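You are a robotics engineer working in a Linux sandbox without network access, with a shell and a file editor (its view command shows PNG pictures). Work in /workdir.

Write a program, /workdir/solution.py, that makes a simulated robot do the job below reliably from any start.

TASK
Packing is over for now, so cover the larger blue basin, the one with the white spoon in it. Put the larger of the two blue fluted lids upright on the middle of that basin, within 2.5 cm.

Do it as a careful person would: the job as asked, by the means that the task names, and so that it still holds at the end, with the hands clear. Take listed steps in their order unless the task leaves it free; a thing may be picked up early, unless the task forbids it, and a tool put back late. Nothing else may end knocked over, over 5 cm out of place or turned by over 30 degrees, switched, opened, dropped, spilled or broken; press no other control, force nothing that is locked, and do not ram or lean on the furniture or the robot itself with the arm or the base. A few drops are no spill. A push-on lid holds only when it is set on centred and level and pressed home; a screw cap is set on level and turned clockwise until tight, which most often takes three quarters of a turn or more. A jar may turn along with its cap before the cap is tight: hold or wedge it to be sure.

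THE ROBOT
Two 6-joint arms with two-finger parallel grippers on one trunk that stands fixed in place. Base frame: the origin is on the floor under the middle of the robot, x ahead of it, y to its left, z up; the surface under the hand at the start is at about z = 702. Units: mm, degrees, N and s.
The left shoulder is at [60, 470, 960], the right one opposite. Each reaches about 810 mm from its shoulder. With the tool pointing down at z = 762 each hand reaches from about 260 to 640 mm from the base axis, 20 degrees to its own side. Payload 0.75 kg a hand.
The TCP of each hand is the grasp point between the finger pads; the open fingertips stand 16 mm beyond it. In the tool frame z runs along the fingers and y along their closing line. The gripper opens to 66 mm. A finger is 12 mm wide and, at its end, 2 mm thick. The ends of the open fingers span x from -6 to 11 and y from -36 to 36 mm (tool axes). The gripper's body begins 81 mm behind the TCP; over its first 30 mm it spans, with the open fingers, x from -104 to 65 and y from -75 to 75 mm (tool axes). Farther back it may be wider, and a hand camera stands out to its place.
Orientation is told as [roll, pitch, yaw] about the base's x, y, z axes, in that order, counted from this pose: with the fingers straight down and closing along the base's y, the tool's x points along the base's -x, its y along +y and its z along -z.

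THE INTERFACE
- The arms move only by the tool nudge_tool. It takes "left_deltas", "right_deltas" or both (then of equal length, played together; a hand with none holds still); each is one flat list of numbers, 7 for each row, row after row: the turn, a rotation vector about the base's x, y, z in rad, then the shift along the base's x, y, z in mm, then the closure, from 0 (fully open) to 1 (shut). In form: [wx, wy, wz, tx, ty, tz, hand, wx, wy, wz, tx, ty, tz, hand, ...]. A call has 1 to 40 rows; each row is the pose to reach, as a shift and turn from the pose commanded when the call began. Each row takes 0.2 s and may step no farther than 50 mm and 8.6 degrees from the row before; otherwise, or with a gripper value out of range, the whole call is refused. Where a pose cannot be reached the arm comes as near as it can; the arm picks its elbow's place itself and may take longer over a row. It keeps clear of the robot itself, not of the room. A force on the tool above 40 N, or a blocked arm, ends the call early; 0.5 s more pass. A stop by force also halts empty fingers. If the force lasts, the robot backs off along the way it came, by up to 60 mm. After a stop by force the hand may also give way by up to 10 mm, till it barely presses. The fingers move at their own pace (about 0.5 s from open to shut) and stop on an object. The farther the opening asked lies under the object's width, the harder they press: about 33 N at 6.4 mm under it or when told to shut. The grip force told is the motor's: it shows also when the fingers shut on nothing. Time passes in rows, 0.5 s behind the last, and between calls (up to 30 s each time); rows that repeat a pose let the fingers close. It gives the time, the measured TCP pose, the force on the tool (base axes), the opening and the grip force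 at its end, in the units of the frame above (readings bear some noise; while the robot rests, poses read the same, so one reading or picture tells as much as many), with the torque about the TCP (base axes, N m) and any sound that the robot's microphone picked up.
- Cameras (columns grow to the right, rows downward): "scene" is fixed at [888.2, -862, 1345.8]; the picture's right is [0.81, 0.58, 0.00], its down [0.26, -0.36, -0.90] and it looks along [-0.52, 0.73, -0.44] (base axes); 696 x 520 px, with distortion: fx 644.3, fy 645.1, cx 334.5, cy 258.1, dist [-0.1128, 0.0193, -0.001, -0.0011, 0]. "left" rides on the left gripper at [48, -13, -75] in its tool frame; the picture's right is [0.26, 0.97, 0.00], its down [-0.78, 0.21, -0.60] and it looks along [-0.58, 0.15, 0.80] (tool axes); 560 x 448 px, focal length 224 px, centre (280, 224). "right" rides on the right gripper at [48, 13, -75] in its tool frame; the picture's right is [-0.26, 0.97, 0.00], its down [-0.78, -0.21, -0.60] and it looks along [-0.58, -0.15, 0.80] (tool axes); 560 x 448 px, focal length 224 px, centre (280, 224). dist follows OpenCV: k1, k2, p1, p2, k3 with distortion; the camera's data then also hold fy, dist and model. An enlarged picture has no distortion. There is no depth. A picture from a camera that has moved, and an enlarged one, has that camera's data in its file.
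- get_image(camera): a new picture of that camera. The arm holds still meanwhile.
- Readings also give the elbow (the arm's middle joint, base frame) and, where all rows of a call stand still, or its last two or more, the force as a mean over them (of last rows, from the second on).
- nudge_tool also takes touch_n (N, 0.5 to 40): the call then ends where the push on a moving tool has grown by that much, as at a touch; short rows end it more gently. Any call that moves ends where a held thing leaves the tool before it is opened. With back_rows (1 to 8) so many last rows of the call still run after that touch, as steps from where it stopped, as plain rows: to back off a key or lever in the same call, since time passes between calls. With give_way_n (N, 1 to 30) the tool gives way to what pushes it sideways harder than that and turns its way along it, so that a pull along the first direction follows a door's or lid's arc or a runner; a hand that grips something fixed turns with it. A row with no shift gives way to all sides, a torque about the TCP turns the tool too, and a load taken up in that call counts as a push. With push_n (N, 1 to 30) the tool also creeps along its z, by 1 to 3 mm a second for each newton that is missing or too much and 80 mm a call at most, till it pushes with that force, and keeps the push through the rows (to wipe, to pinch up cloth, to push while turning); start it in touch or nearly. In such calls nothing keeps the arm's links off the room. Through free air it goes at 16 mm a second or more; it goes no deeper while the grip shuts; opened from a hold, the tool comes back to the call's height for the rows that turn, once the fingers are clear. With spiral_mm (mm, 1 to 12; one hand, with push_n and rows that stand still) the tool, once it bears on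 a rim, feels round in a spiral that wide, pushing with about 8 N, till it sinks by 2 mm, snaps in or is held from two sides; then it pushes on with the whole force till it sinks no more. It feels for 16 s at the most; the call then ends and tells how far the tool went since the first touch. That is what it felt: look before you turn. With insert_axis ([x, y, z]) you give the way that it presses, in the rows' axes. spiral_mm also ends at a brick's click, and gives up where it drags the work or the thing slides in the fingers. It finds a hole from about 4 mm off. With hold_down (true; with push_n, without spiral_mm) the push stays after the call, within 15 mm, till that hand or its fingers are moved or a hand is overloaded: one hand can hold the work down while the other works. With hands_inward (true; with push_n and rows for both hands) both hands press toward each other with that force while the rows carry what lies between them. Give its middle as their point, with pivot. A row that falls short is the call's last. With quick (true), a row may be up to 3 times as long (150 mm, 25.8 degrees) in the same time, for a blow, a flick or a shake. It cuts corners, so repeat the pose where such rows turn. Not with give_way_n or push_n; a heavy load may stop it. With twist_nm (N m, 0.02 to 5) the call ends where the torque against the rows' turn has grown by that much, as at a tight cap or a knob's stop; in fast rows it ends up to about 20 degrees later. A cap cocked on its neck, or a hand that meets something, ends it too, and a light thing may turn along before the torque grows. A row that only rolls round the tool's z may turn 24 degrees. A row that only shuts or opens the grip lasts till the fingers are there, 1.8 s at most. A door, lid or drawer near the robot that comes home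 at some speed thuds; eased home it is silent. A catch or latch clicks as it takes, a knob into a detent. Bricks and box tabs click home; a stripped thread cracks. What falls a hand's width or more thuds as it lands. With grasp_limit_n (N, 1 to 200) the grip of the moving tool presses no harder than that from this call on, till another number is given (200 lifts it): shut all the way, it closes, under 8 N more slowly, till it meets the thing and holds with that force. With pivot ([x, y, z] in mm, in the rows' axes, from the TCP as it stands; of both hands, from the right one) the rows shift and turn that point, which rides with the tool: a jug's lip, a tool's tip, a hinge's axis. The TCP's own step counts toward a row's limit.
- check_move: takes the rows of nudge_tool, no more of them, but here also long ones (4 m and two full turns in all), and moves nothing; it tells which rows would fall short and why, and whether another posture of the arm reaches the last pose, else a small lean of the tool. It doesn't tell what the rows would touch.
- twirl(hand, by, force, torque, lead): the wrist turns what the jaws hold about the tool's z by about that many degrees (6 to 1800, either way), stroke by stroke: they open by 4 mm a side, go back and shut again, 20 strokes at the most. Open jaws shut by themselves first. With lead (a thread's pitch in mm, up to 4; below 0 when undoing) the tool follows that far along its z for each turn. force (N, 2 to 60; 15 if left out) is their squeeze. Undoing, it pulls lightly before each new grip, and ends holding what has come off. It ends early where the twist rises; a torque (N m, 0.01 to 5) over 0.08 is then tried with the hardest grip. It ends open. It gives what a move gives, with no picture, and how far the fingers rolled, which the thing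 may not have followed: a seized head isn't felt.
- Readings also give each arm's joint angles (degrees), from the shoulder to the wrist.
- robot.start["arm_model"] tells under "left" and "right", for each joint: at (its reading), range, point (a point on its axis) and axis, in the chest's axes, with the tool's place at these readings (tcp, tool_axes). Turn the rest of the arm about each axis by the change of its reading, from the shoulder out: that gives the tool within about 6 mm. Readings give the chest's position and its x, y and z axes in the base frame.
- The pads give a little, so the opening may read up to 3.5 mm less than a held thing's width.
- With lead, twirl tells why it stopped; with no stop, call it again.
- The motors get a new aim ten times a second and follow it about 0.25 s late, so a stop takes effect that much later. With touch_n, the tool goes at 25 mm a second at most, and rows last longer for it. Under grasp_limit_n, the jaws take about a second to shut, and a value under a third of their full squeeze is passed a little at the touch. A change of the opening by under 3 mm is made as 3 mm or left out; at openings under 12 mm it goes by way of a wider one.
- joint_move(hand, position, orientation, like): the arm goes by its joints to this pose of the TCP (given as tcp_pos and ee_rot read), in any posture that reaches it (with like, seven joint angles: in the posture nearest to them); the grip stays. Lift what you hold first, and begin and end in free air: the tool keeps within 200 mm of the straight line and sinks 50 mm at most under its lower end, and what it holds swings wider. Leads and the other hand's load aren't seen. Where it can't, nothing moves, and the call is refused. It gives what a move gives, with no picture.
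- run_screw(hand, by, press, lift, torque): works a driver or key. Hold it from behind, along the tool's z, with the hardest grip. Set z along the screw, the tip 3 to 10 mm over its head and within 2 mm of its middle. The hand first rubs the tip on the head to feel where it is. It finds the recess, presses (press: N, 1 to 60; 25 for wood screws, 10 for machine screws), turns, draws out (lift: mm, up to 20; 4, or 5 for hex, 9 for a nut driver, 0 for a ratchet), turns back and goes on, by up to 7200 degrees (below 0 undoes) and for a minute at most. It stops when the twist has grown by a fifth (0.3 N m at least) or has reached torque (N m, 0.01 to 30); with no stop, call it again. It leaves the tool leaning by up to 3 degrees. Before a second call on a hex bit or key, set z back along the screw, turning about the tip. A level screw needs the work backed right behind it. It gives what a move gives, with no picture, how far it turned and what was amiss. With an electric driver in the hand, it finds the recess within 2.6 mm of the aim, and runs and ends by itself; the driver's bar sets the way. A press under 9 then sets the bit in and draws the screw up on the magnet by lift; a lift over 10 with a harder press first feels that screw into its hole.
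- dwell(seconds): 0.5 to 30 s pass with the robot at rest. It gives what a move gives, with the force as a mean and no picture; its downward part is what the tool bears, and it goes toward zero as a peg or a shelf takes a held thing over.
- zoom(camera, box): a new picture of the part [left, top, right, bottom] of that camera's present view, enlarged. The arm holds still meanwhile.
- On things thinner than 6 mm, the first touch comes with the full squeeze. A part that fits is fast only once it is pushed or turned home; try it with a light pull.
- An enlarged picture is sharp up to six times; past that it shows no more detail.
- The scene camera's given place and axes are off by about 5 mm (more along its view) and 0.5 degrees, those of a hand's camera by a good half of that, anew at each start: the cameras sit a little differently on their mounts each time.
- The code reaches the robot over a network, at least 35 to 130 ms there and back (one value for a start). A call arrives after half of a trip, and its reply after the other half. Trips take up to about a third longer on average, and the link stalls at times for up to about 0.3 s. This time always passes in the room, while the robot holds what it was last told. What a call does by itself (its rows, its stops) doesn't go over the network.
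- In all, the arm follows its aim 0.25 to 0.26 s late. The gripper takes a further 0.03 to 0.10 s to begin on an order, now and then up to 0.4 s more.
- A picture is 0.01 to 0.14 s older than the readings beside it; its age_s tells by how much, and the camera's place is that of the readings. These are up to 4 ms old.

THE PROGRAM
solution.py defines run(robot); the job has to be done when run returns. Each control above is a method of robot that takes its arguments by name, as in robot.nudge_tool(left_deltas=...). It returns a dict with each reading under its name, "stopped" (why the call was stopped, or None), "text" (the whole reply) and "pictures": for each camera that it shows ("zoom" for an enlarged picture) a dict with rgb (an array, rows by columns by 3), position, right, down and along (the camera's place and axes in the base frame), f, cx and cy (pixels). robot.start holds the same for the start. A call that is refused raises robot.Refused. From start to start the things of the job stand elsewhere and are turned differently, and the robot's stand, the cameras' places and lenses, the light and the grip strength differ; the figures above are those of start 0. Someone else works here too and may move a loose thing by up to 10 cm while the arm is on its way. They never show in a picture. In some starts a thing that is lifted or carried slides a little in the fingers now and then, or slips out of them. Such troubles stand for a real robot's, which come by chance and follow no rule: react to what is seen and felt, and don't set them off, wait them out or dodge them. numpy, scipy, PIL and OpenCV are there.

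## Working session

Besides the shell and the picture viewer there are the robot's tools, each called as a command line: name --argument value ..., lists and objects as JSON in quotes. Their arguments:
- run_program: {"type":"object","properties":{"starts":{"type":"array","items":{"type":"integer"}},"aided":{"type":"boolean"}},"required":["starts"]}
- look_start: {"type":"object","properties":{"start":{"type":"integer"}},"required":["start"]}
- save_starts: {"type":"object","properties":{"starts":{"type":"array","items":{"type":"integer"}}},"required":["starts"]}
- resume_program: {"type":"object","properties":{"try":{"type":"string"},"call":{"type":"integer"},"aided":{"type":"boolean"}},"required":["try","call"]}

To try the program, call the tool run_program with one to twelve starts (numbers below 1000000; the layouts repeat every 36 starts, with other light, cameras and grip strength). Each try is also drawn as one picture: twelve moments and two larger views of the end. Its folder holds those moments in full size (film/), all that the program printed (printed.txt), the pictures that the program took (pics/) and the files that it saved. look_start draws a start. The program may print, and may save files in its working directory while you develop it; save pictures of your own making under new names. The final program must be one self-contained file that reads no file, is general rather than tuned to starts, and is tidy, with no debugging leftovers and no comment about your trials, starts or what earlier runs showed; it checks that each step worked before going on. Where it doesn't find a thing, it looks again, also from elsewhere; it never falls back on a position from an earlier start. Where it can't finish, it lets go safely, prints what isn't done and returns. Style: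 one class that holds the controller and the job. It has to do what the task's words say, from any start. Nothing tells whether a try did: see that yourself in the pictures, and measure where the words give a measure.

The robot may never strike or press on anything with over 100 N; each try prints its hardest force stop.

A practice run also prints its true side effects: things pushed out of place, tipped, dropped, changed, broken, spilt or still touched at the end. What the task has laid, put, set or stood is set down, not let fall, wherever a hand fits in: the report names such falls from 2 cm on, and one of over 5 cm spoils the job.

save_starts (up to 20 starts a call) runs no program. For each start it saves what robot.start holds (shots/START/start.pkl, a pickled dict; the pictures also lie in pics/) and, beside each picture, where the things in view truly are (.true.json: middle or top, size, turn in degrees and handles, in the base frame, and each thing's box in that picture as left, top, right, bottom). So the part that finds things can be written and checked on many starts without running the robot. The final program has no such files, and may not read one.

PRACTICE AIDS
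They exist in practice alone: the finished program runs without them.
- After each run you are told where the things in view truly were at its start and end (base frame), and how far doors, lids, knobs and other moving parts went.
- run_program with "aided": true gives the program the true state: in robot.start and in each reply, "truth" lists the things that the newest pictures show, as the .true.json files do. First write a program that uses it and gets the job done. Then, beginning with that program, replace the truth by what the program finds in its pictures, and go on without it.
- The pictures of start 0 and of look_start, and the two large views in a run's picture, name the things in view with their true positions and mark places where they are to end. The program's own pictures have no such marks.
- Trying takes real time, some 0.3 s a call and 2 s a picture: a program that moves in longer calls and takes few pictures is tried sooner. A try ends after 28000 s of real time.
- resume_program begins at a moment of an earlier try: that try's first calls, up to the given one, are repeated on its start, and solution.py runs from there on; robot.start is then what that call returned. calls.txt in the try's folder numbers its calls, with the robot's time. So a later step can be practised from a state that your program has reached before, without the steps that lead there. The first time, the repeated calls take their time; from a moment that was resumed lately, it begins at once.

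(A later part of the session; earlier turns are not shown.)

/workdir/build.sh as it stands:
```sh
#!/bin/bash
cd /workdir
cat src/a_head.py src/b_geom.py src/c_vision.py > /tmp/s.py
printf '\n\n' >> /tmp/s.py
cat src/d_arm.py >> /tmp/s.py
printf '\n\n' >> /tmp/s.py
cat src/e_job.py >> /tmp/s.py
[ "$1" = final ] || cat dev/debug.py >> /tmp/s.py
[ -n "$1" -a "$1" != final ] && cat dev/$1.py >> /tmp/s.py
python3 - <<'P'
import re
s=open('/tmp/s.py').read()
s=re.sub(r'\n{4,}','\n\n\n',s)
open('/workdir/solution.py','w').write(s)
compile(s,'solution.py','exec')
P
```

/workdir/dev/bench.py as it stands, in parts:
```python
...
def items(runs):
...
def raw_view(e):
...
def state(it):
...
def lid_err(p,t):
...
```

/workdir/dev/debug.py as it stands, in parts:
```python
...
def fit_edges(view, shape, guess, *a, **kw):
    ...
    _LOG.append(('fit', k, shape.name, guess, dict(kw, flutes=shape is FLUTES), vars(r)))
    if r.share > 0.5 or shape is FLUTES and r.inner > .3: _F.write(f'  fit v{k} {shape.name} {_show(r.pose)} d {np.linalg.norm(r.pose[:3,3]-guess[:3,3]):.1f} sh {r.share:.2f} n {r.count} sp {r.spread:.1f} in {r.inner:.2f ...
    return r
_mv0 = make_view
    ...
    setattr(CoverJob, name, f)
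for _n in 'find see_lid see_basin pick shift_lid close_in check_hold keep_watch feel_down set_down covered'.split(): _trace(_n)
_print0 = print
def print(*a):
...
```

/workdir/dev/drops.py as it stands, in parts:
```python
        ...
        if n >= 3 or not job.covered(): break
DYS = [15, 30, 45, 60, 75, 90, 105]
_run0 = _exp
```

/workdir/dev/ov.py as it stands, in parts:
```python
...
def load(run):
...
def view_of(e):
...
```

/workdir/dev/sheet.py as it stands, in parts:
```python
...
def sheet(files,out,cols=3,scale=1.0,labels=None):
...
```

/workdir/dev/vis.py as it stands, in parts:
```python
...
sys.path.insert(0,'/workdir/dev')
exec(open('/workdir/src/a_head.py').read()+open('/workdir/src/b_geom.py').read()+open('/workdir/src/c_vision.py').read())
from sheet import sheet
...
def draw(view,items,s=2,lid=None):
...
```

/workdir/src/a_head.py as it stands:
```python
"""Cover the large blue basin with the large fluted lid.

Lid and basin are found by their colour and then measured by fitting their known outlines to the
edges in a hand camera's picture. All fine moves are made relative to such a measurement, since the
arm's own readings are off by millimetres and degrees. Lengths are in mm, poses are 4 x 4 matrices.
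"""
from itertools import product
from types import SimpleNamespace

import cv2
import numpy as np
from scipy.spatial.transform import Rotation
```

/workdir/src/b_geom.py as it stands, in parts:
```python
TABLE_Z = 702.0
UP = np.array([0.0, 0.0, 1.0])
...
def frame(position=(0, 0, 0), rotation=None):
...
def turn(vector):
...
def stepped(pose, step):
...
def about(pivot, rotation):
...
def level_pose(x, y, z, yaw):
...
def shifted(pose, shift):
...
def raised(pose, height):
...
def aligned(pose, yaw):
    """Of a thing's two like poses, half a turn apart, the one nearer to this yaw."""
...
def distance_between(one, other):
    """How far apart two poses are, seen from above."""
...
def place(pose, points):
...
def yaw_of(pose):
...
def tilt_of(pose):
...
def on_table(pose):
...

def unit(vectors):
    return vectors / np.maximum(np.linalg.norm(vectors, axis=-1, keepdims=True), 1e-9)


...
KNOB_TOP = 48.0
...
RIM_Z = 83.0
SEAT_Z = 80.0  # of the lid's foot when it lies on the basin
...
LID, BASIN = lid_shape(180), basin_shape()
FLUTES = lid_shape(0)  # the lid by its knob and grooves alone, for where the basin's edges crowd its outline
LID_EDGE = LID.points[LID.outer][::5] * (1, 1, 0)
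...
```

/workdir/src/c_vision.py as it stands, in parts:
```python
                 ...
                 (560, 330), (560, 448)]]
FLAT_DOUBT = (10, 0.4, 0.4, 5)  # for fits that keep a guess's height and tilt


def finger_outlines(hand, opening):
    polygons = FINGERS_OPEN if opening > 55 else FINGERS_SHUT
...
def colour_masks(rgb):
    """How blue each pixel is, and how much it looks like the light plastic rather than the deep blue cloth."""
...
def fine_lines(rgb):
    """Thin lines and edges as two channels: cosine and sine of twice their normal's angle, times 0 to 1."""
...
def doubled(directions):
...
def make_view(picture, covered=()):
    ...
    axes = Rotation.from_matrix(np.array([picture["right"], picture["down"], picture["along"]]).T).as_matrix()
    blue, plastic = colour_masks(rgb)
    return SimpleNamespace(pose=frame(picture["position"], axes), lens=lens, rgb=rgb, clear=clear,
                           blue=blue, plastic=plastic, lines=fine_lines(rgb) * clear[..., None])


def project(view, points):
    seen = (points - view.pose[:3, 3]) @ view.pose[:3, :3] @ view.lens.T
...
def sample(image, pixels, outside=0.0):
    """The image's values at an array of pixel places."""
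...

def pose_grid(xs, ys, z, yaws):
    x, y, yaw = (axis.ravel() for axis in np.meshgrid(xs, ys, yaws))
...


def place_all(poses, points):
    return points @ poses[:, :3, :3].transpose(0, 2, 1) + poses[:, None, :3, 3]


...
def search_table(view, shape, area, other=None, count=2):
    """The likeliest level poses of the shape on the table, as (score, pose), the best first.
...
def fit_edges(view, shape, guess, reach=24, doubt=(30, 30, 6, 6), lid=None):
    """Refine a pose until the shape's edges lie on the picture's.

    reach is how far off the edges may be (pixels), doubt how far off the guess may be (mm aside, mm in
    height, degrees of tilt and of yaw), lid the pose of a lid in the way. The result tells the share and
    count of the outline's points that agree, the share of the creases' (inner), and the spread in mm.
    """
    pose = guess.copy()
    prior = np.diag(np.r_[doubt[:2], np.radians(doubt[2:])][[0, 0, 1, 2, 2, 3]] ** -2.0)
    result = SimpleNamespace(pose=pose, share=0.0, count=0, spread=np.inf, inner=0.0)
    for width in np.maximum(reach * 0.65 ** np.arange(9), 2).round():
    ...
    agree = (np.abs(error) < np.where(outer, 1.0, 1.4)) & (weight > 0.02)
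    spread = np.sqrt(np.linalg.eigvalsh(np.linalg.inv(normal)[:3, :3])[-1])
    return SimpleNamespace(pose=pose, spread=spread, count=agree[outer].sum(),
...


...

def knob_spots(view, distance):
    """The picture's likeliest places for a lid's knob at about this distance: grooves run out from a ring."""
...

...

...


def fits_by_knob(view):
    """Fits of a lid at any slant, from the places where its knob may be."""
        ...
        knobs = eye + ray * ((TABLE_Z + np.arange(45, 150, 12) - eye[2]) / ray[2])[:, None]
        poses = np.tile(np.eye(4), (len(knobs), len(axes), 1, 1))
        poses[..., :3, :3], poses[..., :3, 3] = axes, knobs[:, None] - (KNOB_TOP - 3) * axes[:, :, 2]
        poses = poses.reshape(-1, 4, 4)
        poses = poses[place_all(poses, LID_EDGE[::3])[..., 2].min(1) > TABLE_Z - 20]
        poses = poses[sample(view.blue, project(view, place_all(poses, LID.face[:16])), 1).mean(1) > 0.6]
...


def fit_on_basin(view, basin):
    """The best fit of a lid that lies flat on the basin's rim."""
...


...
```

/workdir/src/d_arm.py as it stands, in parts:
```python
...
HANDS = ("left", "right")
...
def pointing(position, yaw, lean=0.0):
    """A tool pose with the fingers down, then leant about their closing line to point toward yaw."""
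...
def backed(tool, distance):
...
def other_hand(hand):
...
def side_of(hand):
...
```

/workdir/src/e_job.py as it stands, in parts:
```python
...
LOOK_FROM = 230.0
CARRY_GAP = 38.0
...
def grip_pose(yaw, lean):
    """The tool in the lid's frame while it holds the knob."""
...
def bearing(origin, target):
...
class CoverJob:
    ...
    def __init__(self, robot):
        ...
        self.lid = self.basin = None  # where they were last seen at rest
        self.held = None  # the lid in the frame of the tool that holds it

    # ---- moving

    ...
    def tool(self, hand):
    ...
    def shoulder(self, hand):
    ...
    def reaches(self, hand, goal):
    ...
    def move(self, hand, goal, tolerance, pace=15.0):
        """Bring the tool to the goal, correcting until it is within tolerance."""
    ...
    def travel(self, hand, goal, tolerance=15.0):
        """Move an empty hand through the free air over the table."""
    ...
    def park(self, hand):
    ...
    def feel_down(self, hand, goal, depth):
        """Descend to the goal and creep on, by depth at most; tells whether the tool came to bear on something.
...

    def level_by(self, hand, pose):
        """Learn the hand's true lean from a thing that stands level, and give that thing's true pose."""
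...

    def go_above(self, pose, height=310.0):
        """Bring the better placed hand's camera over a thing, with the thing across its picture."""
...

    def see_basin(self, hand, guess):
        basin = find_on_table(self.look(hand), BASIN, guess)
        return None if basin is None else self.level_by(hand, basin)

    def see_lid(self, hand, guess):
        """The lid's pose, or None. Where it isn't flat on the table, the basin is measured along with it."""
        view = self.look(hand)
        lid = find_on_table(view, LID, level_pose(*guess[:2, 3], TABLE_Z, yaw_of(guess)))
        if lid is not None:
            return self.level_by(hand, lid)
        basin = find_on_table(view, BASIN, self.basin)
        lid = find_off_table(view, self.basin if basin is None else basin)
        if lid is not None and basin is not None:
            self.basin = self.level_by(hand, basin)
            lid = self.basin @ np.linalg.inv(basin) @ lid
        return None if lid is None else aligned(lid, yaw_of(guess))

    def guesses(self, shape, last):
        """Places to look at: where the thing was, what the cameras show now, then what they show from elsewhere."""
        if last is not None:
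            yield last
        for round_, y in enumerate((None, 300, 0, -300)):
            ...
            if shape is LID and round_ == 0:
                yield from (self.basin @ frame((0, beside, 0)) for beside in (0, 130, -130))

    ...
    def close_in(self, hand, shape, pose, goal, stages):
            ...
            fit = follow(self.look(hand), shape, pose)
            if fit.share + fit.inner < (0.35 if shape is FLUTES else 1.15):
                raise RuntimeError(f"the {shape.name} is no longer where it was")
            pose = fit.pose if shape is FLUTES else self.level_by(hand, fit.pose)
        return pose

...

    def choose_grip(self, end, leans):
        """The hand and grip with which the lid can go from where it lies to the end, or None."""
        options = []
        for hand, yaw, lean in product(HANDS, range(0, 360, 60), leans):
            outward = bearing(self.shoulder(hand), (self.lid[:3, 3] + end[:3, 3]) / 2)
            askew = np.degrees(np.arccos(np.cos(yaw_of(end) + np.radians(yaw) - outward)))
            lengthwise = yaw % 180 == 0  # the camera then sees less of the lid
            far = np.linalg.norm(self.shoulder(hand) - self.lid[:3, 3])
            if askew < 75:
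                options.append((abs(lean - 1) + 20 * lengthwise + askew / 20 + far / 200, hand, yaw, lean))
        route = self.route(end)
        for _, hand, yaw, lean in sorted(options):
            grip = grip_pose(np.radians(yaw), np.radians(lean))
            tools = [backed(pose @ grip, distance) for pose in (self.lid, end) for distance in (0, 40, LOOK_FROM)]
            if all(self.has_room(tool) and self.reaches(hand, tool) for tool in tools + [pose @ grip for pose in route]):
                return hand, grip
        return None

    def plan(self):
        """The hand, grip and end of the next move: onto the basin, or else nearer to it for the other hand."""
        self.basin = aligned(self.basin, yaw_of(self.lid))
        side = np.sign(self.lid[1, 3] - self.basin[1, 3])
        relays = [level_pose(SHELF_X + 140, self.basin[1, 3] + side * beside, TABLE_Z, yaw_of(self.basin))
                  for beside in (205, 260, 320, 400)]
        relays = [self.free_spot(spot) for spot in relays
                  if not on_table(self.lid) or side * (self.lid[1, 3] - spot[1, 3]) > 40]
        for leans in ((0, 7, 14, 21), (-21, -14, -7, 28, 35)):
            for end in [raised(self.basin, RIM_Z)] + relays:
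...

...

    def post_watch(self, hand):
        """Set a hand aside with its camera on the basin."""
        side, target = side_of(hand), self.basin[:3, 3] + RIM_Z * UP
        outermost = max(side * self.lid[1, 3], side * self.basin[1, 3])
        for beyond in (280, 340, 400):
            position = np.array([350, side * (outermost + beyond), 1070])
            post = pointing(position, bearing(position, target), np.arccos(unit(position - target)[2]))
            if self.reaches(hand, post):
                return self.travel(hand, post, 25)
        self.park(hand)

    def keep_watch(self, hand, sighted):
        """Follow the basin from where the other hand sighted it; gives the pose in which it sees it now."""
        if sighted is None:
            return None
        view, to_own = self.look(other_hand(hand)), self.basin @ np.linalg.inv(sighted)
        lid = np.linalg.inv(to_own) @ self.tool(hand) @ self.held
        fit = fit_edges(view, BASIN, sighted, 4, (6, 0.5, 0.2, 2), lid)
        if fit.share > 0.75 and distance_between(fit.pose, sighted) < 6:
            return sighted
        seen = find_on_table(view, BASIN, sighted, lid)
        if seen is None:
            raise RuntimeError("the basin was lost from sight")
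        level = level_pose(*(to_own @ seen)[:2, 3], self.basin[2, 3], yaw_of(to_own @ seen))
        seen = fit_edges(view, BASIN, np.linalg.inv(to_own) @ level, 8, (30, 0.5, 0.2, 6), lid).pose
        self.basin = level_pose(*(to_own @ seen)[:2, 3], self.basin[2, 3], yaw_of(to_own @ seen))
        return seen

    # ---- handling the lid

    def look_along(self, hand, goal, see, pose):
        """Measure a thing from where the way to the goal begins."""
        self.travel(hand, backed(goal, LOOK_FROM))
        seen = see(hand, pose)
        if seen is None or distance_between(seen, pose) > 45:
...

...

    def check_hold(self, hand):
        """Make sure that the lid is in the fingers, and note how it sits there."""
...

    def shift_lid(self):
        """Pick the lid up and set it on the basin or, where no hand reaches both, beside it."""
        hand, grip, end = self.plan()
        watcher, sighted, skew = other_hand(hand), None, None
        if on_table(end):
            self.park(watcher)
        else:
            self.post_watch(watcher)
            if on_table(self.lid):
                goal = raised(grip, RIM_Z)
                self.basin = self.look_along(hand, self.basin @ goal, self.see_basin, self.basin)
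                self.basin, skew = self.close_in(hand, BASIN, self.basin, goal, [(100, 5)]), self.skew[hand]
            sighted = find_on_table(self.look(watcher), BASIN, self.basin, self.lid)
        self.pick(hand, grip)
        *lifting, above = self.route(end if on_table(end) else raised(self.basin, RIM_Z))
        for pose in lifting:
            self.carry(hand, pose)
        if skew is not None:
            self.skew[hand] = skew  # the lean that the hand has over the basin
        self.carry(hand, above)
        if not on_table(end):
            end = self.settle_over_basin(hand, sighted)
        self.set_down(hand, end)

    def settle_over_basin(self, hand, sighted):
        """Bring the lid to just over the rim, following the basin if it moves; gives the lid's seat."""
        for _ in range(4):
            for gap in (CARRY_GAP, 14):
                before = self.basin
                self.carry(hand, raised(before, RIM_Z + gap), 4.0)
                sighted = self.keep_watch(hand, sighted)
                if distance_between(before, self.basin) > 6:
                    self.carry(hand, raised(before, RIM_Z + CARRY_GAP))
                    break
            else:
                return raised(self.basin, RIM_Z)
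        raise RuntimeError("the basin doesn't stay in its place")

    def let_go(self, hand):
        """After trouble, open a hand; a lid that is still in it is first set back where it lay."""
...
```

```bash
cd /workdir && cp -r src /tmp/src_009 && python3 - <<'P'
import re
s=open('src/c_vision.py').read()

# view: softened lines, once
s=s.replace('''    blue, plastic = colour_masks(rgb)
    return SimpleNamespace(pose=frame(picture["position"], axes), lens=lens, rgb=rgb, clear=clear,
                           blue=blue, plastic=plastic, lines=fine_lines(rgb) * clear[..., None])
''','''    blue, plastic = colour_masks(rgb)
    lines = fine_lines(rgb) * clear[..., None]
    soft_lines = cv2.GaussianBlur(lines * cv2.dilate(plastic, np.ones((5, 5)))[..., None], (0, 0), 2)
    return SimpleNamespace(pose=frame(picture["position"], axes), lens=lens, rgb=rgb, clear=clear,
                           blue=blue, plastic=plastic, lines=lines, soft_lines=soft_lines)
''')
a=s.index('def pose_grid'); b=s.index('def place_all')
s=s[:a]+'''def frames(positions, rotations):
    poses = np.tile(np.eye(4), (len(positions), 1, 1))
    poses[:, :3, :3], poses[:, :3, 3] = rotations, positions
    return poses


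def pose_grid(xs, ys, z, yaws):
    x, y, yaw = (axis.ravel() for axis in np.meshgrid(xs, ys, yaws))
    return frames(np.c_[x, y, np.full(len(x), z)], turn(yaw[:, None] * UP))


'''+s[b:]
s=s.replace('''    outline's points''','''    outline's points''')
s=s.replace('''    height, degrees of tilt and of yaw), lid the pose of a lid in the way. The result tells the share and
    count of the outline's points that agree, the share of the creases' (inner), and the spread in mm.
''','''    height, degrees of tilt and of yaw), lid the pose of a lid in the way. The result tells the share and
    count of the outline's points that agree, the share of the creases' (inner), how well all of them run
    along the picture's lines (a true fit has about 0.5, a chance one 0.2 at most) and the spread in mm.
''')
s=s.replace("share=0.0, count=0, spread=np.inf, inner=0.0)","share=0.0, count=0, inner=0.0, lines=0.0, spread=np.inf)")
a=s.index('    spread = np.sqrt('); b=s.index('def knob_spots')
s=s[:a]+'''    return SimpleNamespace(pose=pose, share=agree[outer].sum() / max(outer.sum(), 10), count=agree[outer].sum(),
                           inner=agree[~outer].sum() / max((~outer).sum(), 10),
                           lines=(sample(view.soft_lines, pixels) * doubled(normals)).sum(1).mean(),
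                           spread=np.sqrt(np.linalg.eigvalsh(np.linalg.inv(normal)[:3, :3])[-1]))


def agreement(fit):
    return (fit.count + 1) * (0.5 + fit.inner)


def line_scores(view, shape, poses):
    """How well the shape's outline and creases run along the picture's lines, for each pose."""
    chosen = np.r_[np.flatnonzero(shape.outer)[::4], np.flatnonzero(~shape.outer)[::1 if shape is FLUTES else 2]]
    scores = []
    for part in np.array_split(poses.astype(np.float32), len(poses) // 3000 + 1):
        pixels, ahead = (project(view, place_all(part, shape.points[chosen] + step * shape.directions[chosen]))
                         for step in (0, 1))
        scores.append(-(sample(view.soft_lines, pixels) * doubled(unit(ahead - pixels))).sum(2).mean(1))
    return np.concatenate(scores)


def best_fit(view, shape, poses, tries, doubt, lid=None):
    """Fit the shape from the best of many poses. This also tells blue from blue, where the lid is on the basin."""
    scores, fits = line_scores(view, shape, poses), []
    corners = place_all(poses, shape.body[2:20:5])
    for _ in range(tries):
        best = scores.argmax()
        fits.append(fit_edges(view, shape, poses[best], 4 if shape is FLUTES else 6, doubt, lid))
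        scores[np.linalg.norm(corners - corners[best], axis=2).max(1) < 12] = -1
    return max(fits, key=agreement)


def follow(view, shape, guess, aside=6, up=3):
    """Fit a thing that should be within a few millimetres of the guess."""
    level, heights = (np.linspace(-size, size, 2 * int(size / 1.5) + 1) for size in (aside, up))
    poses = np.array([shifted(guess, shift) for shift in product(level, level, heights)])
    if shape is FLUTES:
        return best_fit(view, shape, poses, 3, FLAT_DOUBT)
    fits = [fit_edges(view, shape, guess, 10, (4, 4, 2, 2)), best_fit(view, shape, poses, 2, (4, 4, 2, 2))]
    return max(fits, key=agreement)


def resight(view, shape, guess):
    """Fit a thing that is where the guess says, in a view whose own lean is off by some degrees."""
    eye, steps = view.pose[:3, 3], np.linspace(-7.2, 7.2, 25)
    leans = turn(np.radians(list(product(steps, steps, range(-6, 7, 3)))) @ view.pose[:3, :3].T)
    swings = frames(eye - leans @ eye, leans)
    poses = np.vstack([swings @ shifted(guess, farther * unit(guess[:3, 3] - eye)) for farther in (-20, 0, 20)])
    return best_fit(view, shape, poses, 4, (20, 20, 4, 4))


'''+s[b:]
a=s.index('        poses = np.tile(np.eye(4), (len(knobs)'); b=s.index('        poses = poses[place_all(poses, LID_EDGE[::3])')
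s=s[:a]+'''        poses = np.vstack([frames(knob - (KNOB_TOP - 3) * axes[:, :, 2], axes) for knob in knobs])
'''+s[b:]
a=s.index('def fit_on_basin')
s=s[:a]+'''def fits_near(view, shape, guess, lid):
    """Fits of a thing that may have left the guess, from the quickest search to the widest."""
    x, y = guess[:2, 3]
    yield fit_edges(view, shape, guess, lid=lid)
    yield resight(view, shape, guess)
    for _, pose in search_table(view, shape, (x - 130, x + 130, y - 130, y + 130), None if lid is None else (LID, lid)):
        yield from (fit_edges(view, shape, pose, reach, lid=lid) for reach in (8, 20))
    if shape is LID:
        yield from fits_by_knob(view)


def plausible(shape, fit):
    """A smaller thing of the same make fits as well, but as if it lay under the table."""
    if fit.count < 55 or fit.spread > 4:
        return False
    if shape is BASIN:
        return on_table(fit.pose)
    return -25 < place(fit.pose, LID_EDGE)[:, 2].min() - TABLE_Z < RIM_Z + 35


def locate(view, shape, guess, lid=None):
    """The pose of the basin, or of the lid at any slant, or None."""
    pose, best = None, 1.3
    for fit in fits_near(view, shape, guess, lid):
        if plausible(shape, fit) and fit.share + 2 * fit.lines > best:
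            pose, best = aligned(fit.pose, yaw_of(guess)), fit.share + 2 * fit.lines
            if fit.share > 0.9 and fit.lines > 0.45:
                break
    return pose


def seated(view, basin, lid):
    """A lid's pose, made exact if it lies flat on the basin's rim."""
    seen, steps = np.linalg.inv(basin) @ lid, np.arange(-24, 25, 3)
    if tilt_of(seen) > 20:
        return lid
    poses = basin @ pose_grid(seen[0, 3] + steps, seen[1, 3] + steps, SEAT_Z, yaw_of(seen) + np.radians(steps[4:-4]))
    flat = best_fit(view, FLUTES, poses, 6, FLAT_DOUBT).pose
    as_flat, as_found = line_scores(view, FLUTES, np.array([flat, lid]))
    return flat if as_flat > as_found - 0.08 else lid
'''
open('src/c_vision.py','w').write(s)
P
cd dev && cat > b5.py <<'P'
"""locate() on the benchmark; prints only doubtful cases"""
from bench import *
I=pickle.load(open('bench.pkl','rb'))
rng=np.random.default_rng(int(sys.argv[1]))
def lev(v,b): return about(v.tool[:3,3],turn(np.cross(b[:3,2],UP)))
from collections import defaultdict
S=defaultdict(list)
import vis
def score(v,shape,p,lid=None):
    f=fit_edges(v,shape,p,2,(1,1,.2,.2),lid); return f.share+2*f.lines
for it in I[int(sys.argv[2])::int(sys.argv[3])]:
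    s=state(it); v=raw_view(it['e']); t=it['lid']; B=it['basin']; tag=f"{it['run']}:{it['k']} {s}"
    gb=stepped(B,np.r_[rng.normal(0,6,2),0,0,0,rng.normal(0,.03)])
    if it['kind']=='basin':
        b=locate(v,BASIN,gb)
        if b is None: print(tag,'NO BASIN'); continue
        e=np.linalg.norm(((lev(v,b)@b)[:3,3]-B[:3,3])[:2]); S['b'+s].append((e,score(v,BASIN,b)))
        if e>16: print(tag,'basin err',round(e))
        continue
    for mode in ('near','far'):
        g=stepped(t,np.r_[rng.normal(0,5,3),rng.normal(0,.03,3)]) if mode=='near' else level_pose(*t[:2,3]+rng.normal(0,40,2),TABLE_Z,yaw_of(t))
        l=locate(v,LID,g)
        if l is None: print(tag,mode,'NO LID'); continue
        sc=score(v,LID,l)
        if on_table(l): e=lid_err(lev(v,l)@l,t)
        else:
            b=locate(v,BASIN,gb,l)
            if b is None: print(tag,mode,'no basin'); e=lid_err(l,t)
            else: l=seated(v,b,l); e=lid_err(np.linalg.inv(b)@l,np.linalg.inv(B)@t)
        S[s+' '+mode].append((*e,sc))
        if e[0]>12 or e[1]>7: print(tag,mode,'err %.0f %.0f sc %.2f'%(*e,sc))
for k,x in sorted(S.items()): x=np.array(x); print(k,len(x),'med',np.median(x,0).round(2).tolist(),'max',x.max(0).round(1).tolist(),'minscore %.2f'%x[:,-1].min())
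P
export OMP_NUM_THREADS=1; (python3 b5.py 0 0 2 > /tmp/a.txt 2>&1 &  python3 b5.py 0 1 2 > /tmp/b.txt 2>&1; wait); cat /tmp/a.txt /tmp/b.txt
```

```text
009_start11:18 lean near err 24 8 sc 2.10
009_start11:18 lean far err 24 8 sc 2.10
009_start11:95 lean near err 14 3 sc 2.08
009_start11:95 lean far NO LID
009_start11:100 lean near err 4 7 sc 1.90
009_start11:100 lean far err 132 91 sc 1.34
009_start11:102 lean near no basin
009_start11:102 lean near err 13 3 sc 1.91
009_start11:102 lean far no basin
009_start11:102 lean far err 13 3 sc 1.91
009_start11:105 lean near no basin
009_start11:105 lean near err 13 2 sc 2.05
009_start11:105 lean far no basin
009_start11:105 lean far err 13 2 sc 2.05
blean 2 med [5.29, 2.44] max [5.7, 2.5] minscore 2.42
boffset 10 med [3.75, 1.86] max [8.1, 2.1] minscore 1.65
bseat 13 med [5.56, 2.48] max [11.1, 2.7] minscore 2.28
btable 5 med [5.45, 2.61] max [8.3, 2.6] minscore 2.53
lean far 8 med [8.52, 2.16, 1.94] max [132.4, 90.5, 2.1] minscore 1.34
lean near 9 med [4.25, 2.46, 1.97] max [24.3, 7.6, 2.1] minscore 1.75
offset far 15 med [3.22, 0.31, 2.12] max [4.9, 1.0, 2.2] minscore 1.84
offset near 15 med [3.25, 0.32, 2.1] max [4.9, 1.0, 2.2] minscore 1.84
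seat far 27 med [3.35, 0.4, 2.06] max [4.4, 1.4, 2.5] minscore 1.72
seat near 27 med [3.18, 0.36, 2.14] max [4.4, 1.4, 2.5] minscore 1.85
table far 16 med [7.67, 1.14, 2.28] max [11.6, 3.1, 2.4] minscore 2.06
table near 16 med [7.54, 1.14, 2.28] max [11.4, 3.1, 2.4] minscore 2.07
009_start11:17 lean basin err 34
009_start11:20 lean near no basin
009_start11:20 lean near err 16 3 sc 2.25
009_start11:20 lean far no basin
009_start11:20 lean far err 16 3 sc 2.26
009_start11:99 lean near no basin
009_start11:99 lean near err 13 2 sc 2.12
009_start11:99 lean far no basin
009_start11:99 lean far err 14 2 sc 2.13
009_start11:103 lean near no basin
009_start11:103 lean near err 24 9 sc 2.24
009_start11:103 lean far NO LID
009_start11:107 lean basin err 27
009_start14:73 lean near err 12 1 sc 1.92
009_start14:73 lean far err 12 1 sc 1.92
009_start31:141 offset basin err 38
009_start31:145 offset basin err 44
009_start31:152 offset near no basin
009_start31:152 offset near err 13 2 sc 2.18
009_start31:152 offset far NO LID
009_start7:24 lean far NO LID
blean 5 med [7.87, 2.02] max [34.1, 2.5] minscore 1.85
boffset 7 med [8.92, 1.75] max [43.9, 2.3] minscore 1.50
bseat 20 med [5.17, 2.49] max [11.5, 2.6] minscore 2.33
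btable 13 med [5.49, 2.62] max [10.6, 2.7] minscore 2.48
lean far 5 med [12.32, 1.19, 2.07] max [16.4, 2.8, 2.3] minscore 1.85
lean near 7 med [12.32, 1.85, 2.12] max [24.2, 8.8, 2.3] minscore 1.86
offset far 14 med [3.25, 0.26, 2.09] max [10.9, 1.1, 2.2] minscore 1.89
offset near 15 med [3.31, 0.26, 2.1] max [13.4, 2.4, 2.2] minscore 1.89
seat far 21 med [3.11, 0.42, 2.0] max [6.4, 5.1, 2.5] minscore 1.78
seat near 21 med [3.03, 0.4, 2.07] max [6.4, 5.1, 2.5] minscore 1.78
table far 8 med [8.53, 0.34, 2.28] max [11.7, 2.2, 2.4] minscore 2.25
table near 8 med [8.37, 0.34, 2.29] max [11.5, 2.2, 2.4] minscore 2.24
```

```bash
cd /workdir/dev && cat > b6.py <<'P'
from bench import *
I=pickle.load(open('bench.pkl','rb')); out=[];lab=[]
for a in sys.argv[1:]:
    r,ks=a.split(':')
    for k in map(int,ks.split(',')):
        it=[i for i in I if i['run']==r and i['k']==k][0]; v=raw_view(it['e'])
        b=locate(v,BASIN,it['basin']); l=locate(v,LID,it['lid'])
        out.append(draw(v,[(s,p) for s,p in ((BASIN,b),(LID,l)) if p is not None],1)); lab.append(f'{r[4:]}:{k} {v.camera}')
sheet(out,'/workdir/dev/m0.png',3,1,lab)
P
python3 b6.py 009_start11:17,18,95,107 009_start31:141,145
```

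```text
(no output)
```

View /workdir/dev/m0.png

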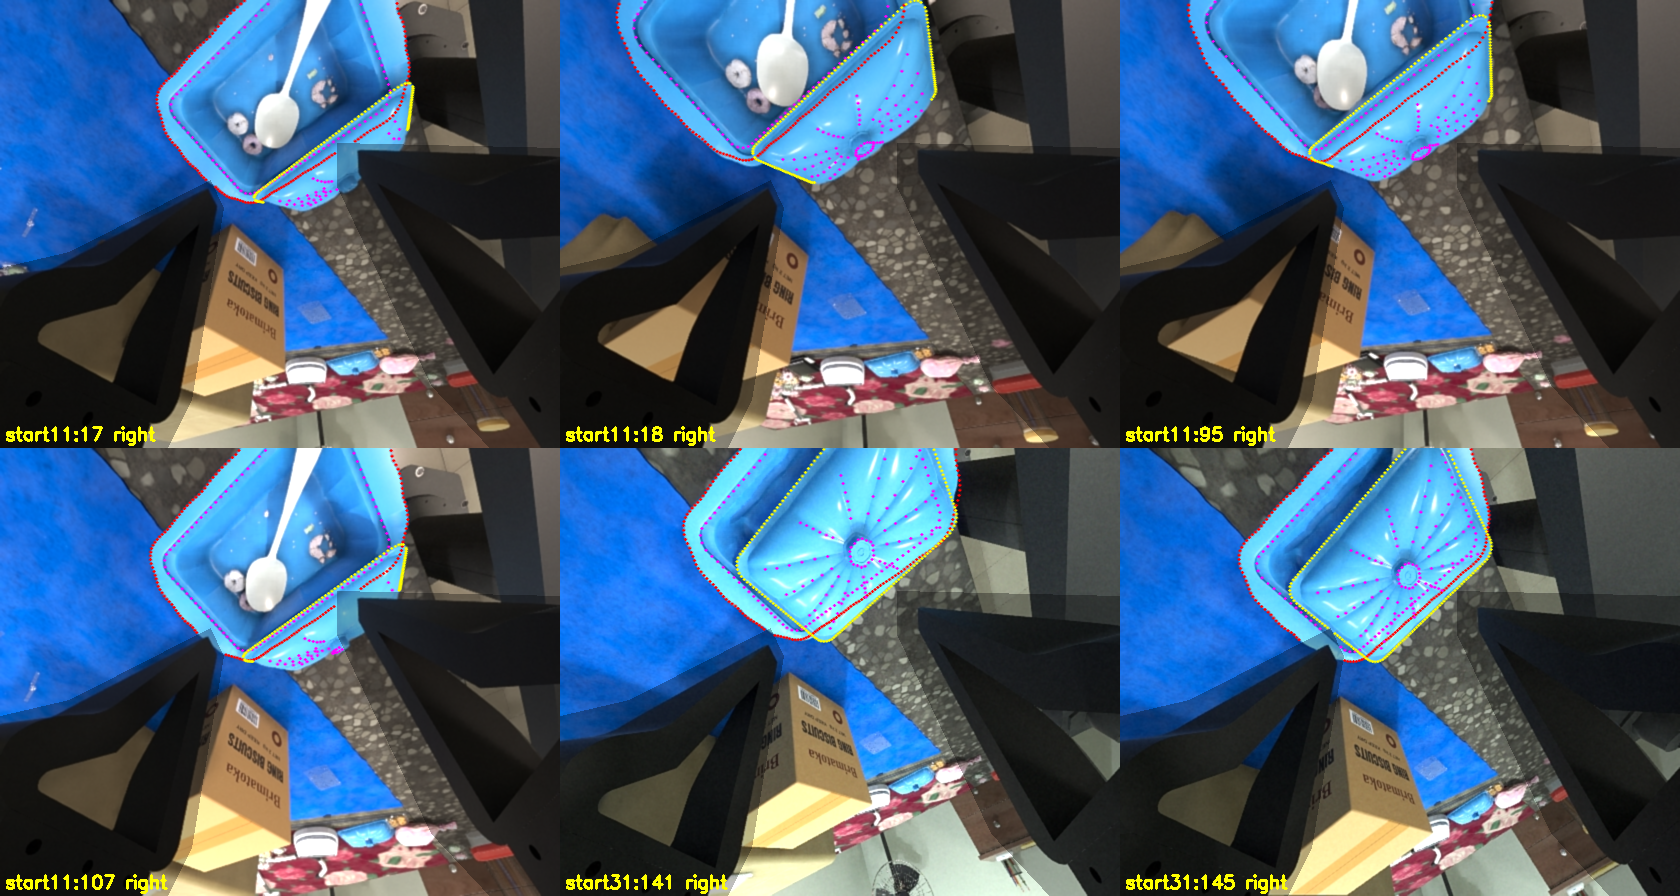

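```bash
cd /workdir && python3 - <<'P'
s=open('src/c_vision.py').read()
a=s.index('def locate'); b=s.index('def seated')
s=s[:a]+'''def locate(view, shape, guess, lid=None):
    """The best fit of the basin, or of the lid at any slant, or None."""
    best, to_beat = None, 1.5
    for fit in fits_near(view, shape, guess, lid):
        if plausible(shape, fit) and fit.share + 2 * fit.lines > to_beat:
            best, to_beat = fit, fit.share + 2 * fit.lines
            fit.pose = aligned(fit.pose, yaw_of(guess))
            if fit.share > 0.9 and fit.lines > 0.45:
                break
    return best


'''+s[b:]
s=s.replace('''    seen, steps = np.linalg.inv(basin) @ lid, np.arange(-24, 25, 3)
    if tilt_of(seen) > 20:
        return lid
''','''    seen, steps = np.linalg.inv(basin) @ lid, np.arange(-24, 25, 3)
''')
open('src/c_vision.py','w').write(s)

s=open('src/b_geom.py').read()
s=s.replace('''def unit(vectors):''','''def leaning(pose):
    return tilt_of(pose) > 20


def flattened(pose):
    return level_pose(*pose[:3, 3], yaw_of(pose))


def unit(vectors):''')
open('src/b_geom.py','w').write(s)

s=open('src/e_job.py').read()
def sub(a,b,new):
    global s
    i=s.index(a); j=s.index(b,i); s=s[:i]+new+s[j:]
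s=s.replace('''        self.held = None  # the lid in the frame of the tool that holds it
''','''        self.held = None  # the lid in the frame of the tool that holds it
        self.grips_tried = []
''')
sub('    def level_by','    def go_above','''    def level_by(self, hand, fit):
        """The true pose of a thing that stands level. If it is well seen, the hand's lean is learnt from it."""
        if fit.share < 0.8:
            return flattened(fit.pose)
        fix = turn(np.cross(fit.pose[:3, 2], UP))
        self.skew[hand] = fix @ self.skew[hand]
        return about(self.tool(hand)[:3, 3], fix) @ fit.pose

''')
sub('    def see_basin','    def guesses','''    def see_basin(self, hand, guess):
        basin = locate(self.look(hand), BASIN, guess)
        return None if basin is None else self.level_by(hand, basin)

    def see_lid(self, hand, guess):
        """The lid's pose, or None. Where it lies on the basin, the basin is measured along with it."""
        view = self.look(hand)
        lid = locate(view, LID, guess)
        if lid is None:
            return None
        if leaning(lid.pose):
            return lid.pose
        if on_table(lid.pose):
            return self.level_by(hand, lid)
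        basin = locate(view, BASIN, self.basin, lid.pose)
        if basin is None:
            return None
        self.basin = self.level_by(hand, basin)
        return self.basin @ np.linalg.inv(basin.pose) @ seated(view, basin.pose, lid.pose)

''')
s=s.replace("yield from (self.basin @ frame((0, beside, 0)) for beside in (0, 130, -130))","yield from (self.basin @ frame(shift) for shift in ((0, 0, SEAT_Z), (0, 170, 0), (0, -170, 0)))")
s=s.replace('''            if fit.share + fit.inner < (0.35 if shape is FLUTES else 1.15):
                raise RuntimeError(f"the {shape.name} is no longer where it was")
            pose = fit.pose if shape is FLUTES else self.level_by(hand, fit.pose)
''','''            if fit.lines < 0.27:
                raise RuntimeError(f"the {shape.name} is no longer where it was")
            pose = self.level_by(hand, fit) if on_table(pose) else fit.pose
''')
sub('    def choose_grip','    def plan','''    def choose_grip(self, end, leans):
        """The hand and grip with which the lid can go from where it lies to the end, or None."""
        options = []
        for hand, yaw, lean in product(HANDS, range(0, 360, 60), leans):
            outward = bearing(self.shoulder(hand), (self.lid[:3, 3] + end[:3, 3]) / 2)
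            askew = np.degrees(np.arccos(np.cos(yaw_of(end) + np.radians(yaw) - outward)))
            lengthwise = yaw % 180 == 0  # the camera then sees less of the lid
            far = np.linalg.norm(self.shoulder(hand) - self.lid[:3, 3])
            worn = self.grips_tried.count((hand, yaw, lean)) // 3  # one that keeps failing gives way to another
            if askew < 75:
                options.append((abs(lean) + 20 * lengthwise + askew / 20 + far / 200 + 15 * worn, hand, yaw, lean))
        route = self.route(end)
        for _, hand, yaw, lean in sorted(options):
            grip = grip_pose(np.radians(yaw), np.radians(lean))
            tools = [backed(pose @ grip, distance) for pose in (self.lid, end) for distance in (0, 40, LOOK_FROM)]
            tools += [pose @ grip for pose in route]
            if all(self.has_room(tool) and self.reaches(hand, tool) for tool in tools):
                self.grips_tried.append((hand, yaw, lean))
                return hand, grip
        return None

''')
s=s.replace('''        relays = [self.free_spot(spot) for spot in relays
                  if not on_table(self.lid) or side * (self.lid[1, 3] - spot[1, 3]) > 40]
''','''        nearer = [spot for spot in relays if side * (self.lid[1, 3] - spot[1, 3]) > 40]
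        relays = [self.free_spot(spot) for spot in (nearer if on_table(self.lid) else relays[1:])]
''')
sub('    def post_watch','    # ---- handling the lid','''    def post_watch(self, hand):
        """Set a hand aside with its camera on the basin."""
        side, target = side_of(hand), self.basin[:3, 3] + 30 * UP
        outermost = max(side * self.lid[1, 3], side * self.basin[1, 3])
        for beyond in (280, 340, 400):
            position = np.array([350, side * (outermost + beyond), 1070])
            post = pointing(position, bearing(position, target), np.arccos(unit(position - target)[2]))
            if self.reaches(hand, post):
                self.travel(hand, post, 25)
                return
        self.park(hand)

    def sight_basin(self, watcher):
        """The basin's pose as the watching hand sees it, or None where it has no good view."""
        fit = locate(self.look(watcher), BASIN, self.basin)
        return fit.pose if fit is not None and fit.share > 0.8 else None

    def keep_watch(self, hand, sighted):
        """Follow the basin from where the other hand sighted it; gives the pose in which it sees it now."""
        view, to_watcher = self.look(other_hand(hand)), sighted @ np.linalg.inv(self.basin)
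        lid = to_watcher @ self.tool(hand) @ self.held
        fit = fit_edges(view, BASIN, sighted, 4, FLAT_DOUBT, lid)
        if fit.share < 0.75:
            steps = np.arange(-112, 113, 4)
            poses = sighted @ pose_grid(steps, steps, 0, np.radians(np.arange(-24, 25, 4)))
            fit = best_fit(view, BASIN, poses, 6, FLAT_DOUBT, lid)
        if distance_between(fit.pose, sighted) < 8:
            return sighted
        if fit.share < 0.7:
            raise RuntimeError("the basin was lost from sight")
        self.basin = flattened(np.linalg.inv(to_watcher) @ fit.pose)
        return fit.pose

''')
sub('    def look_along','    def check_hold','''    def look_along(self, hand, grip, see, pose):
        """Measure a thing from where the way to it begins."""
        self.travel(hand, backed(pose @ grip, LOOK_FROM))
        seen = see(hand, pose)
        if seen is None or distance_between(seen, pose) > 60 or leaning(seen) != leaning(pose):
            raise RuntimeError("things are no longer where they were")
        return seen

    def pick(self, hand, grip):
        first = self.lid = self.look_along(hand, grip, self.see_lid, self.lid)
        on_rim = not (on_table(first) or leaning(first))
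        self.lid = self.close_in(hand, FLUTES if on_rim else LID, first, grip, [(110, 5), (45, 4), (12, 3)])
        if on_rim:
            self.basin = shifted(self.basin, self.lid[:3, 3] - first[:3, 3])
        self.move(hand, backed(self.lid @ grip, 12), 2.5)
        self.feel_down(hand, self.lid @ frame((0, 0, 3)) @ grip, 3 if leaning(first) else 7)
        self.held = np.linalg.inv(self.tool(hand)) @ self.lid
        self.set_fingers(hand, 1.0)
        self.check_hold(hand)

''')
sub('    def shift_lid','    def let_go','''    def shift_lid(self):
        """Pick the lid up and set it on the basin or, where no hand reaches both, beside it."""
        hand, grip, end = self.plan()
        watcher, sighted, skew = other_hand(hand), None, None
        if on_table(self.lid) and not on_table(end):
            self.post_watch(watcher)
            goal = raised(grip, RIM_Z)
            self.basin = self.look_along(hand, goal, self.see_basin, self.basin)
            self.basin = self.close_in(hand, BASIN, self.basin, goal, [(100, 5)])
            sighted, skew = self.sight_basin(watcher), self.skew[hand]
        else:
            self.park(watcher)
        self.pick(hand, grip)
        *lifting, above = self.route(end if on_table(end) else raised(self.basin, RIM_Z))
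        for pose in lifting:
            self.carry(hand, pose)
        if skew is not None:
            self.skew[hand] = skew  # the lean that the hand has over the basin
        self.carry(hand, above)
        if sighted is not None:
            self.stay_over_basin(hand, sighted)
        self.set_down(hand, end if on_table(end) else raised(self.basin, RIM_Z))

    def stay_over_basin(self, hand, sighted):
        """Bring the lid to just over the rim, following the basin if it moves."""
        for _ in range(4):
            before = self.basin
            for gap in (CARRY_GAP, 14):
                self.carry(hand, raised(before, RIM_Z + gap), 4.0)
                sighted = self.keep_watch(hand, sighted)
                if self.basin is not before:
                    self.carry(hand, raised(before, RIM_Z + CARRY_GAP))
                    break
            else:
                return
        raise RuntimeError("the basin doesn't stay in its place")

''')
open('src/e_job.py','w').write(s)
s=open('dev/debug.py').read()
s=s.replace("in {r.inner:.2f}\\n","in {r.inner:.2f} ls {r.lines:.2f}\\n")
s=s.replace("close_in check_hold keep_watch","close_in sight_basin check_hold keep_watch")
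open('dev/debug.py','w').write(s)
P
./build.sh && cd dev && cat > b7.py <<'P'
"""close-in 'lines' under the new follow"""
from bench import *
S={}
for r in sys.argv[1:]:
    L=load(r); V=[e for e in L if e[0]=='view']; txt=open(f'/workdir/runs/{r}/trace.txt').read()
    for n,blk in re.findall(r"> close_in \['\w+', '(\w+)'.*?\n(.*?)(?:< close_in|PRINT)",txt,re.S)[:8]:
        for i,k in enumerate(re.findall(r'look v(\d+)',blk)):
            F=[f for f in L if f[0]=='fit' and f[1]==int(k)]; f=max(F,key=lambda f:(f[5]['count']+1)*(.5+f[5]['inner'])); v=view_of(V[int(k)])
            sh=BASIN if n=='basin' else FLUTES if f[4].get('flutes') else LID
            q=follow(v,sh,f[3]); w=follow(v,sh,shifted(f[5]['pose'],(30*np.cos(int(k)),30*np.sin(int(k)),0)))
            S.setdefault((n,sh is FLUTES,i),[]).append((q.lines,w.lines))
            if q.lines<.33 or w.lines>.25: print(r,k,n,i,'%.2f %.2f | wrong %.2f %.2f'%(q.share,q.lines,w.share,w.lines))
for k,x in sorted(S.items()): x=np.array(x); print(k,len(x),np.percentile(x,[0,10,50,100],0).round(2).T.tolist())
P
python3 b7.py 009_start11 009_start14 009_start18 009_start31 008_start0 008_start3 008_start33 008_start21 008_start7
```

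```text
009_start11 9 lid 0 0.98 0.69 | wrong 0.44 0.25
009_start14 9 lid 0 0.99 0.66 | wrong 0.61 0.28
009_start14 80 lid 0 0.00 0.02 | wrong 0.00 0.08
009_start14 84 basin 0 0.99 0.81 | wrong 0.41 0.46
009_start18 9 lid 0 0.98 0.66 | wrong 0.61 0.28
009_start31 9 lid 0 0.98 0.65 | wrong 0.60 0.27
009_start31 10 lid 1 0.12 0.05 | wrong 0.11 0.04
009_start31 14 basin 0 0.99 0.80 | wrong 0.31 0.31
009_start31 29 basin 0 1.00 0.77 | wrong 0.31 0.32
009_start31 71 basin 0 0.98 0.71 | wrong 0.38 0.26
008_start0 9 lid 0 0.96 0.66 | wrong 0.56 0.28
008_start0 28 basin 0 0.99 0.81 | wrong 0.53 0.56
008_start0 31 lid 0 0.95 0.70 | wrong 0.60 0.30
008_start0 44 lid 0 0.78 0.63 | wrong 0.50 0.29
008_start0 52 basin 0 0.95 0.76 | wrong 0.25 0.37
008_start3 9 lid 0 0.94 0.66 | wrong 0.58 0.26
008_start3 35 lid 0 0.76 0.62 | wrong 0.56 0.36
008_start33 9 basin 0 0.99 0.81 | wrong 0.50 0.53
008_start33 14 lid 2 1.00 0.51 | wrong 0.73 0.30
008_start33 20 basin 0 0.97 0.83 | wrong 0.44 0.42
008_start33 29 basin 0 0.98 0.83 | wrong 0.34 0.36
008_start33 54 lid 2 0.79 0.59 | wrong 0.44 0.27
008_start21 9 basin 0 0.98 0.84 | wrong 0.53 0.60
008_start21 13 lid 1 0.11 -0.00 | wrong 0.06 0.03
008_start21 28 basin 0 0.99 0.84 | wrong 0.54 0.54
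008_start21 46 lid 0 0.66 0.62 | wrong 0.57 0.34
008_start21 57 lid 0 0.72 0.61 | wrong 0.43 0.26
008_start21 62 lid 0 0.80 0.60 | wrong 0.60 0.34
008_start21 63 lid 1 0.78 0.48 | wrong 0.64 0.31
008_start7 9 basin 0 0.98 0.85 | wrong 0.57 0.61
('basin', False, 0) 14 [[0.71, 0.74, 0.81, 0.85], [0.23, 0.25, 0.4, 0.61]]
('lid', False, 0) 25 [[0.58, 0.6, 0.65, 0.71], [0.04, 0.11, 0.24, 0.36]]
('lid', False, 1) 23 [[-0.0, 0.49, 0.64, 0.68], [0.01, 0.03, 0.15, 0.31]]
('lid', False, 2) 19 [[0.51, 0.54, 0.58, 0.61], [0.01, 0.03, 0.09, 0.3]]
('lid', True, 0) 17 [[0.02, 0.52, 0.54, 0.6], [0.05, 0.06, 0.12, 0.18]]
('lid', True, 1) 16 [[0.49, 0.52, 0.54, 0.62], [0.01, 0.03, 0.11, 0.15]]
('lid', True, 2) 16 [[0.43, 0.44, 0.49, 0.58], [-0.0, 0.02, 0.08, 0.14]]
```

```bash
cd /workdir && python3 - <<'P'
s=open('src/c_vision.py').read()
s=s.replace('''def agreement(fit):
    return (fit.count + 1) * (0.5 + fit.inner)
''','''def agreement(fit):
    """Tells the more exact of two like fits."""
    return (fit.count + 1) * (0.5 + fit.inner)


def likeness(fit):
    """Tells a true fit from a chance one."""
    return fit.share + 2 * fit.lines
''')
s=s.replace('''    best, to_beat = None, 1.5
    for fit in fits_near(view, shape, guess, lid):
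        if plausible(shape, fit) and fit.share + 2 * fit.lines > to_beat:
            best, to_beat = fit, fit.share + 2 * fit.lines
''','''    best, to_beat = None, LIKE_ENOUGH
    for fit in fits_near(view, shape, guess, lid):
        if plausible(shape, fit) and likeness(fit) > to_beat:
            best, to_beat = fit, likeness(fit)
''')
s=s.replace('''height and tilt

''','''height and tilt
LIKE_ENOUGH, FLUTES_LIKE_ENOUGH = 1.5, 0.6

''',1)
s=s.replace('''    along the picture's lines (a true fit has about 0.5, a chance one 0.2 at most) and the spread in mm.
''','''    along the picture's lines, and the spread in mm.
''')
open('src/c_vision.py','w').write(s)
s=open('src/e_job.py').read()
s=s.replace("if fit.lines < 0.27:","if likeness(fit) < (FLUTES_LIKE_ENOUGH if shape is FLUTES else LIKE_ENOUGH):")
open('src/e_job.py','w').write(s)
s=open('dev/drops.py').read()
s=s.replace("DYS = [15, 30, 45, 60, 75, 90, 105]","DYS = [50, 90, 100, 110, 125, 140, 155]").replace("n >= 3","n >= 2")
open('dev/drops.py','w').write(s)
P
./build.sh drops
```

```text
(no output)
```

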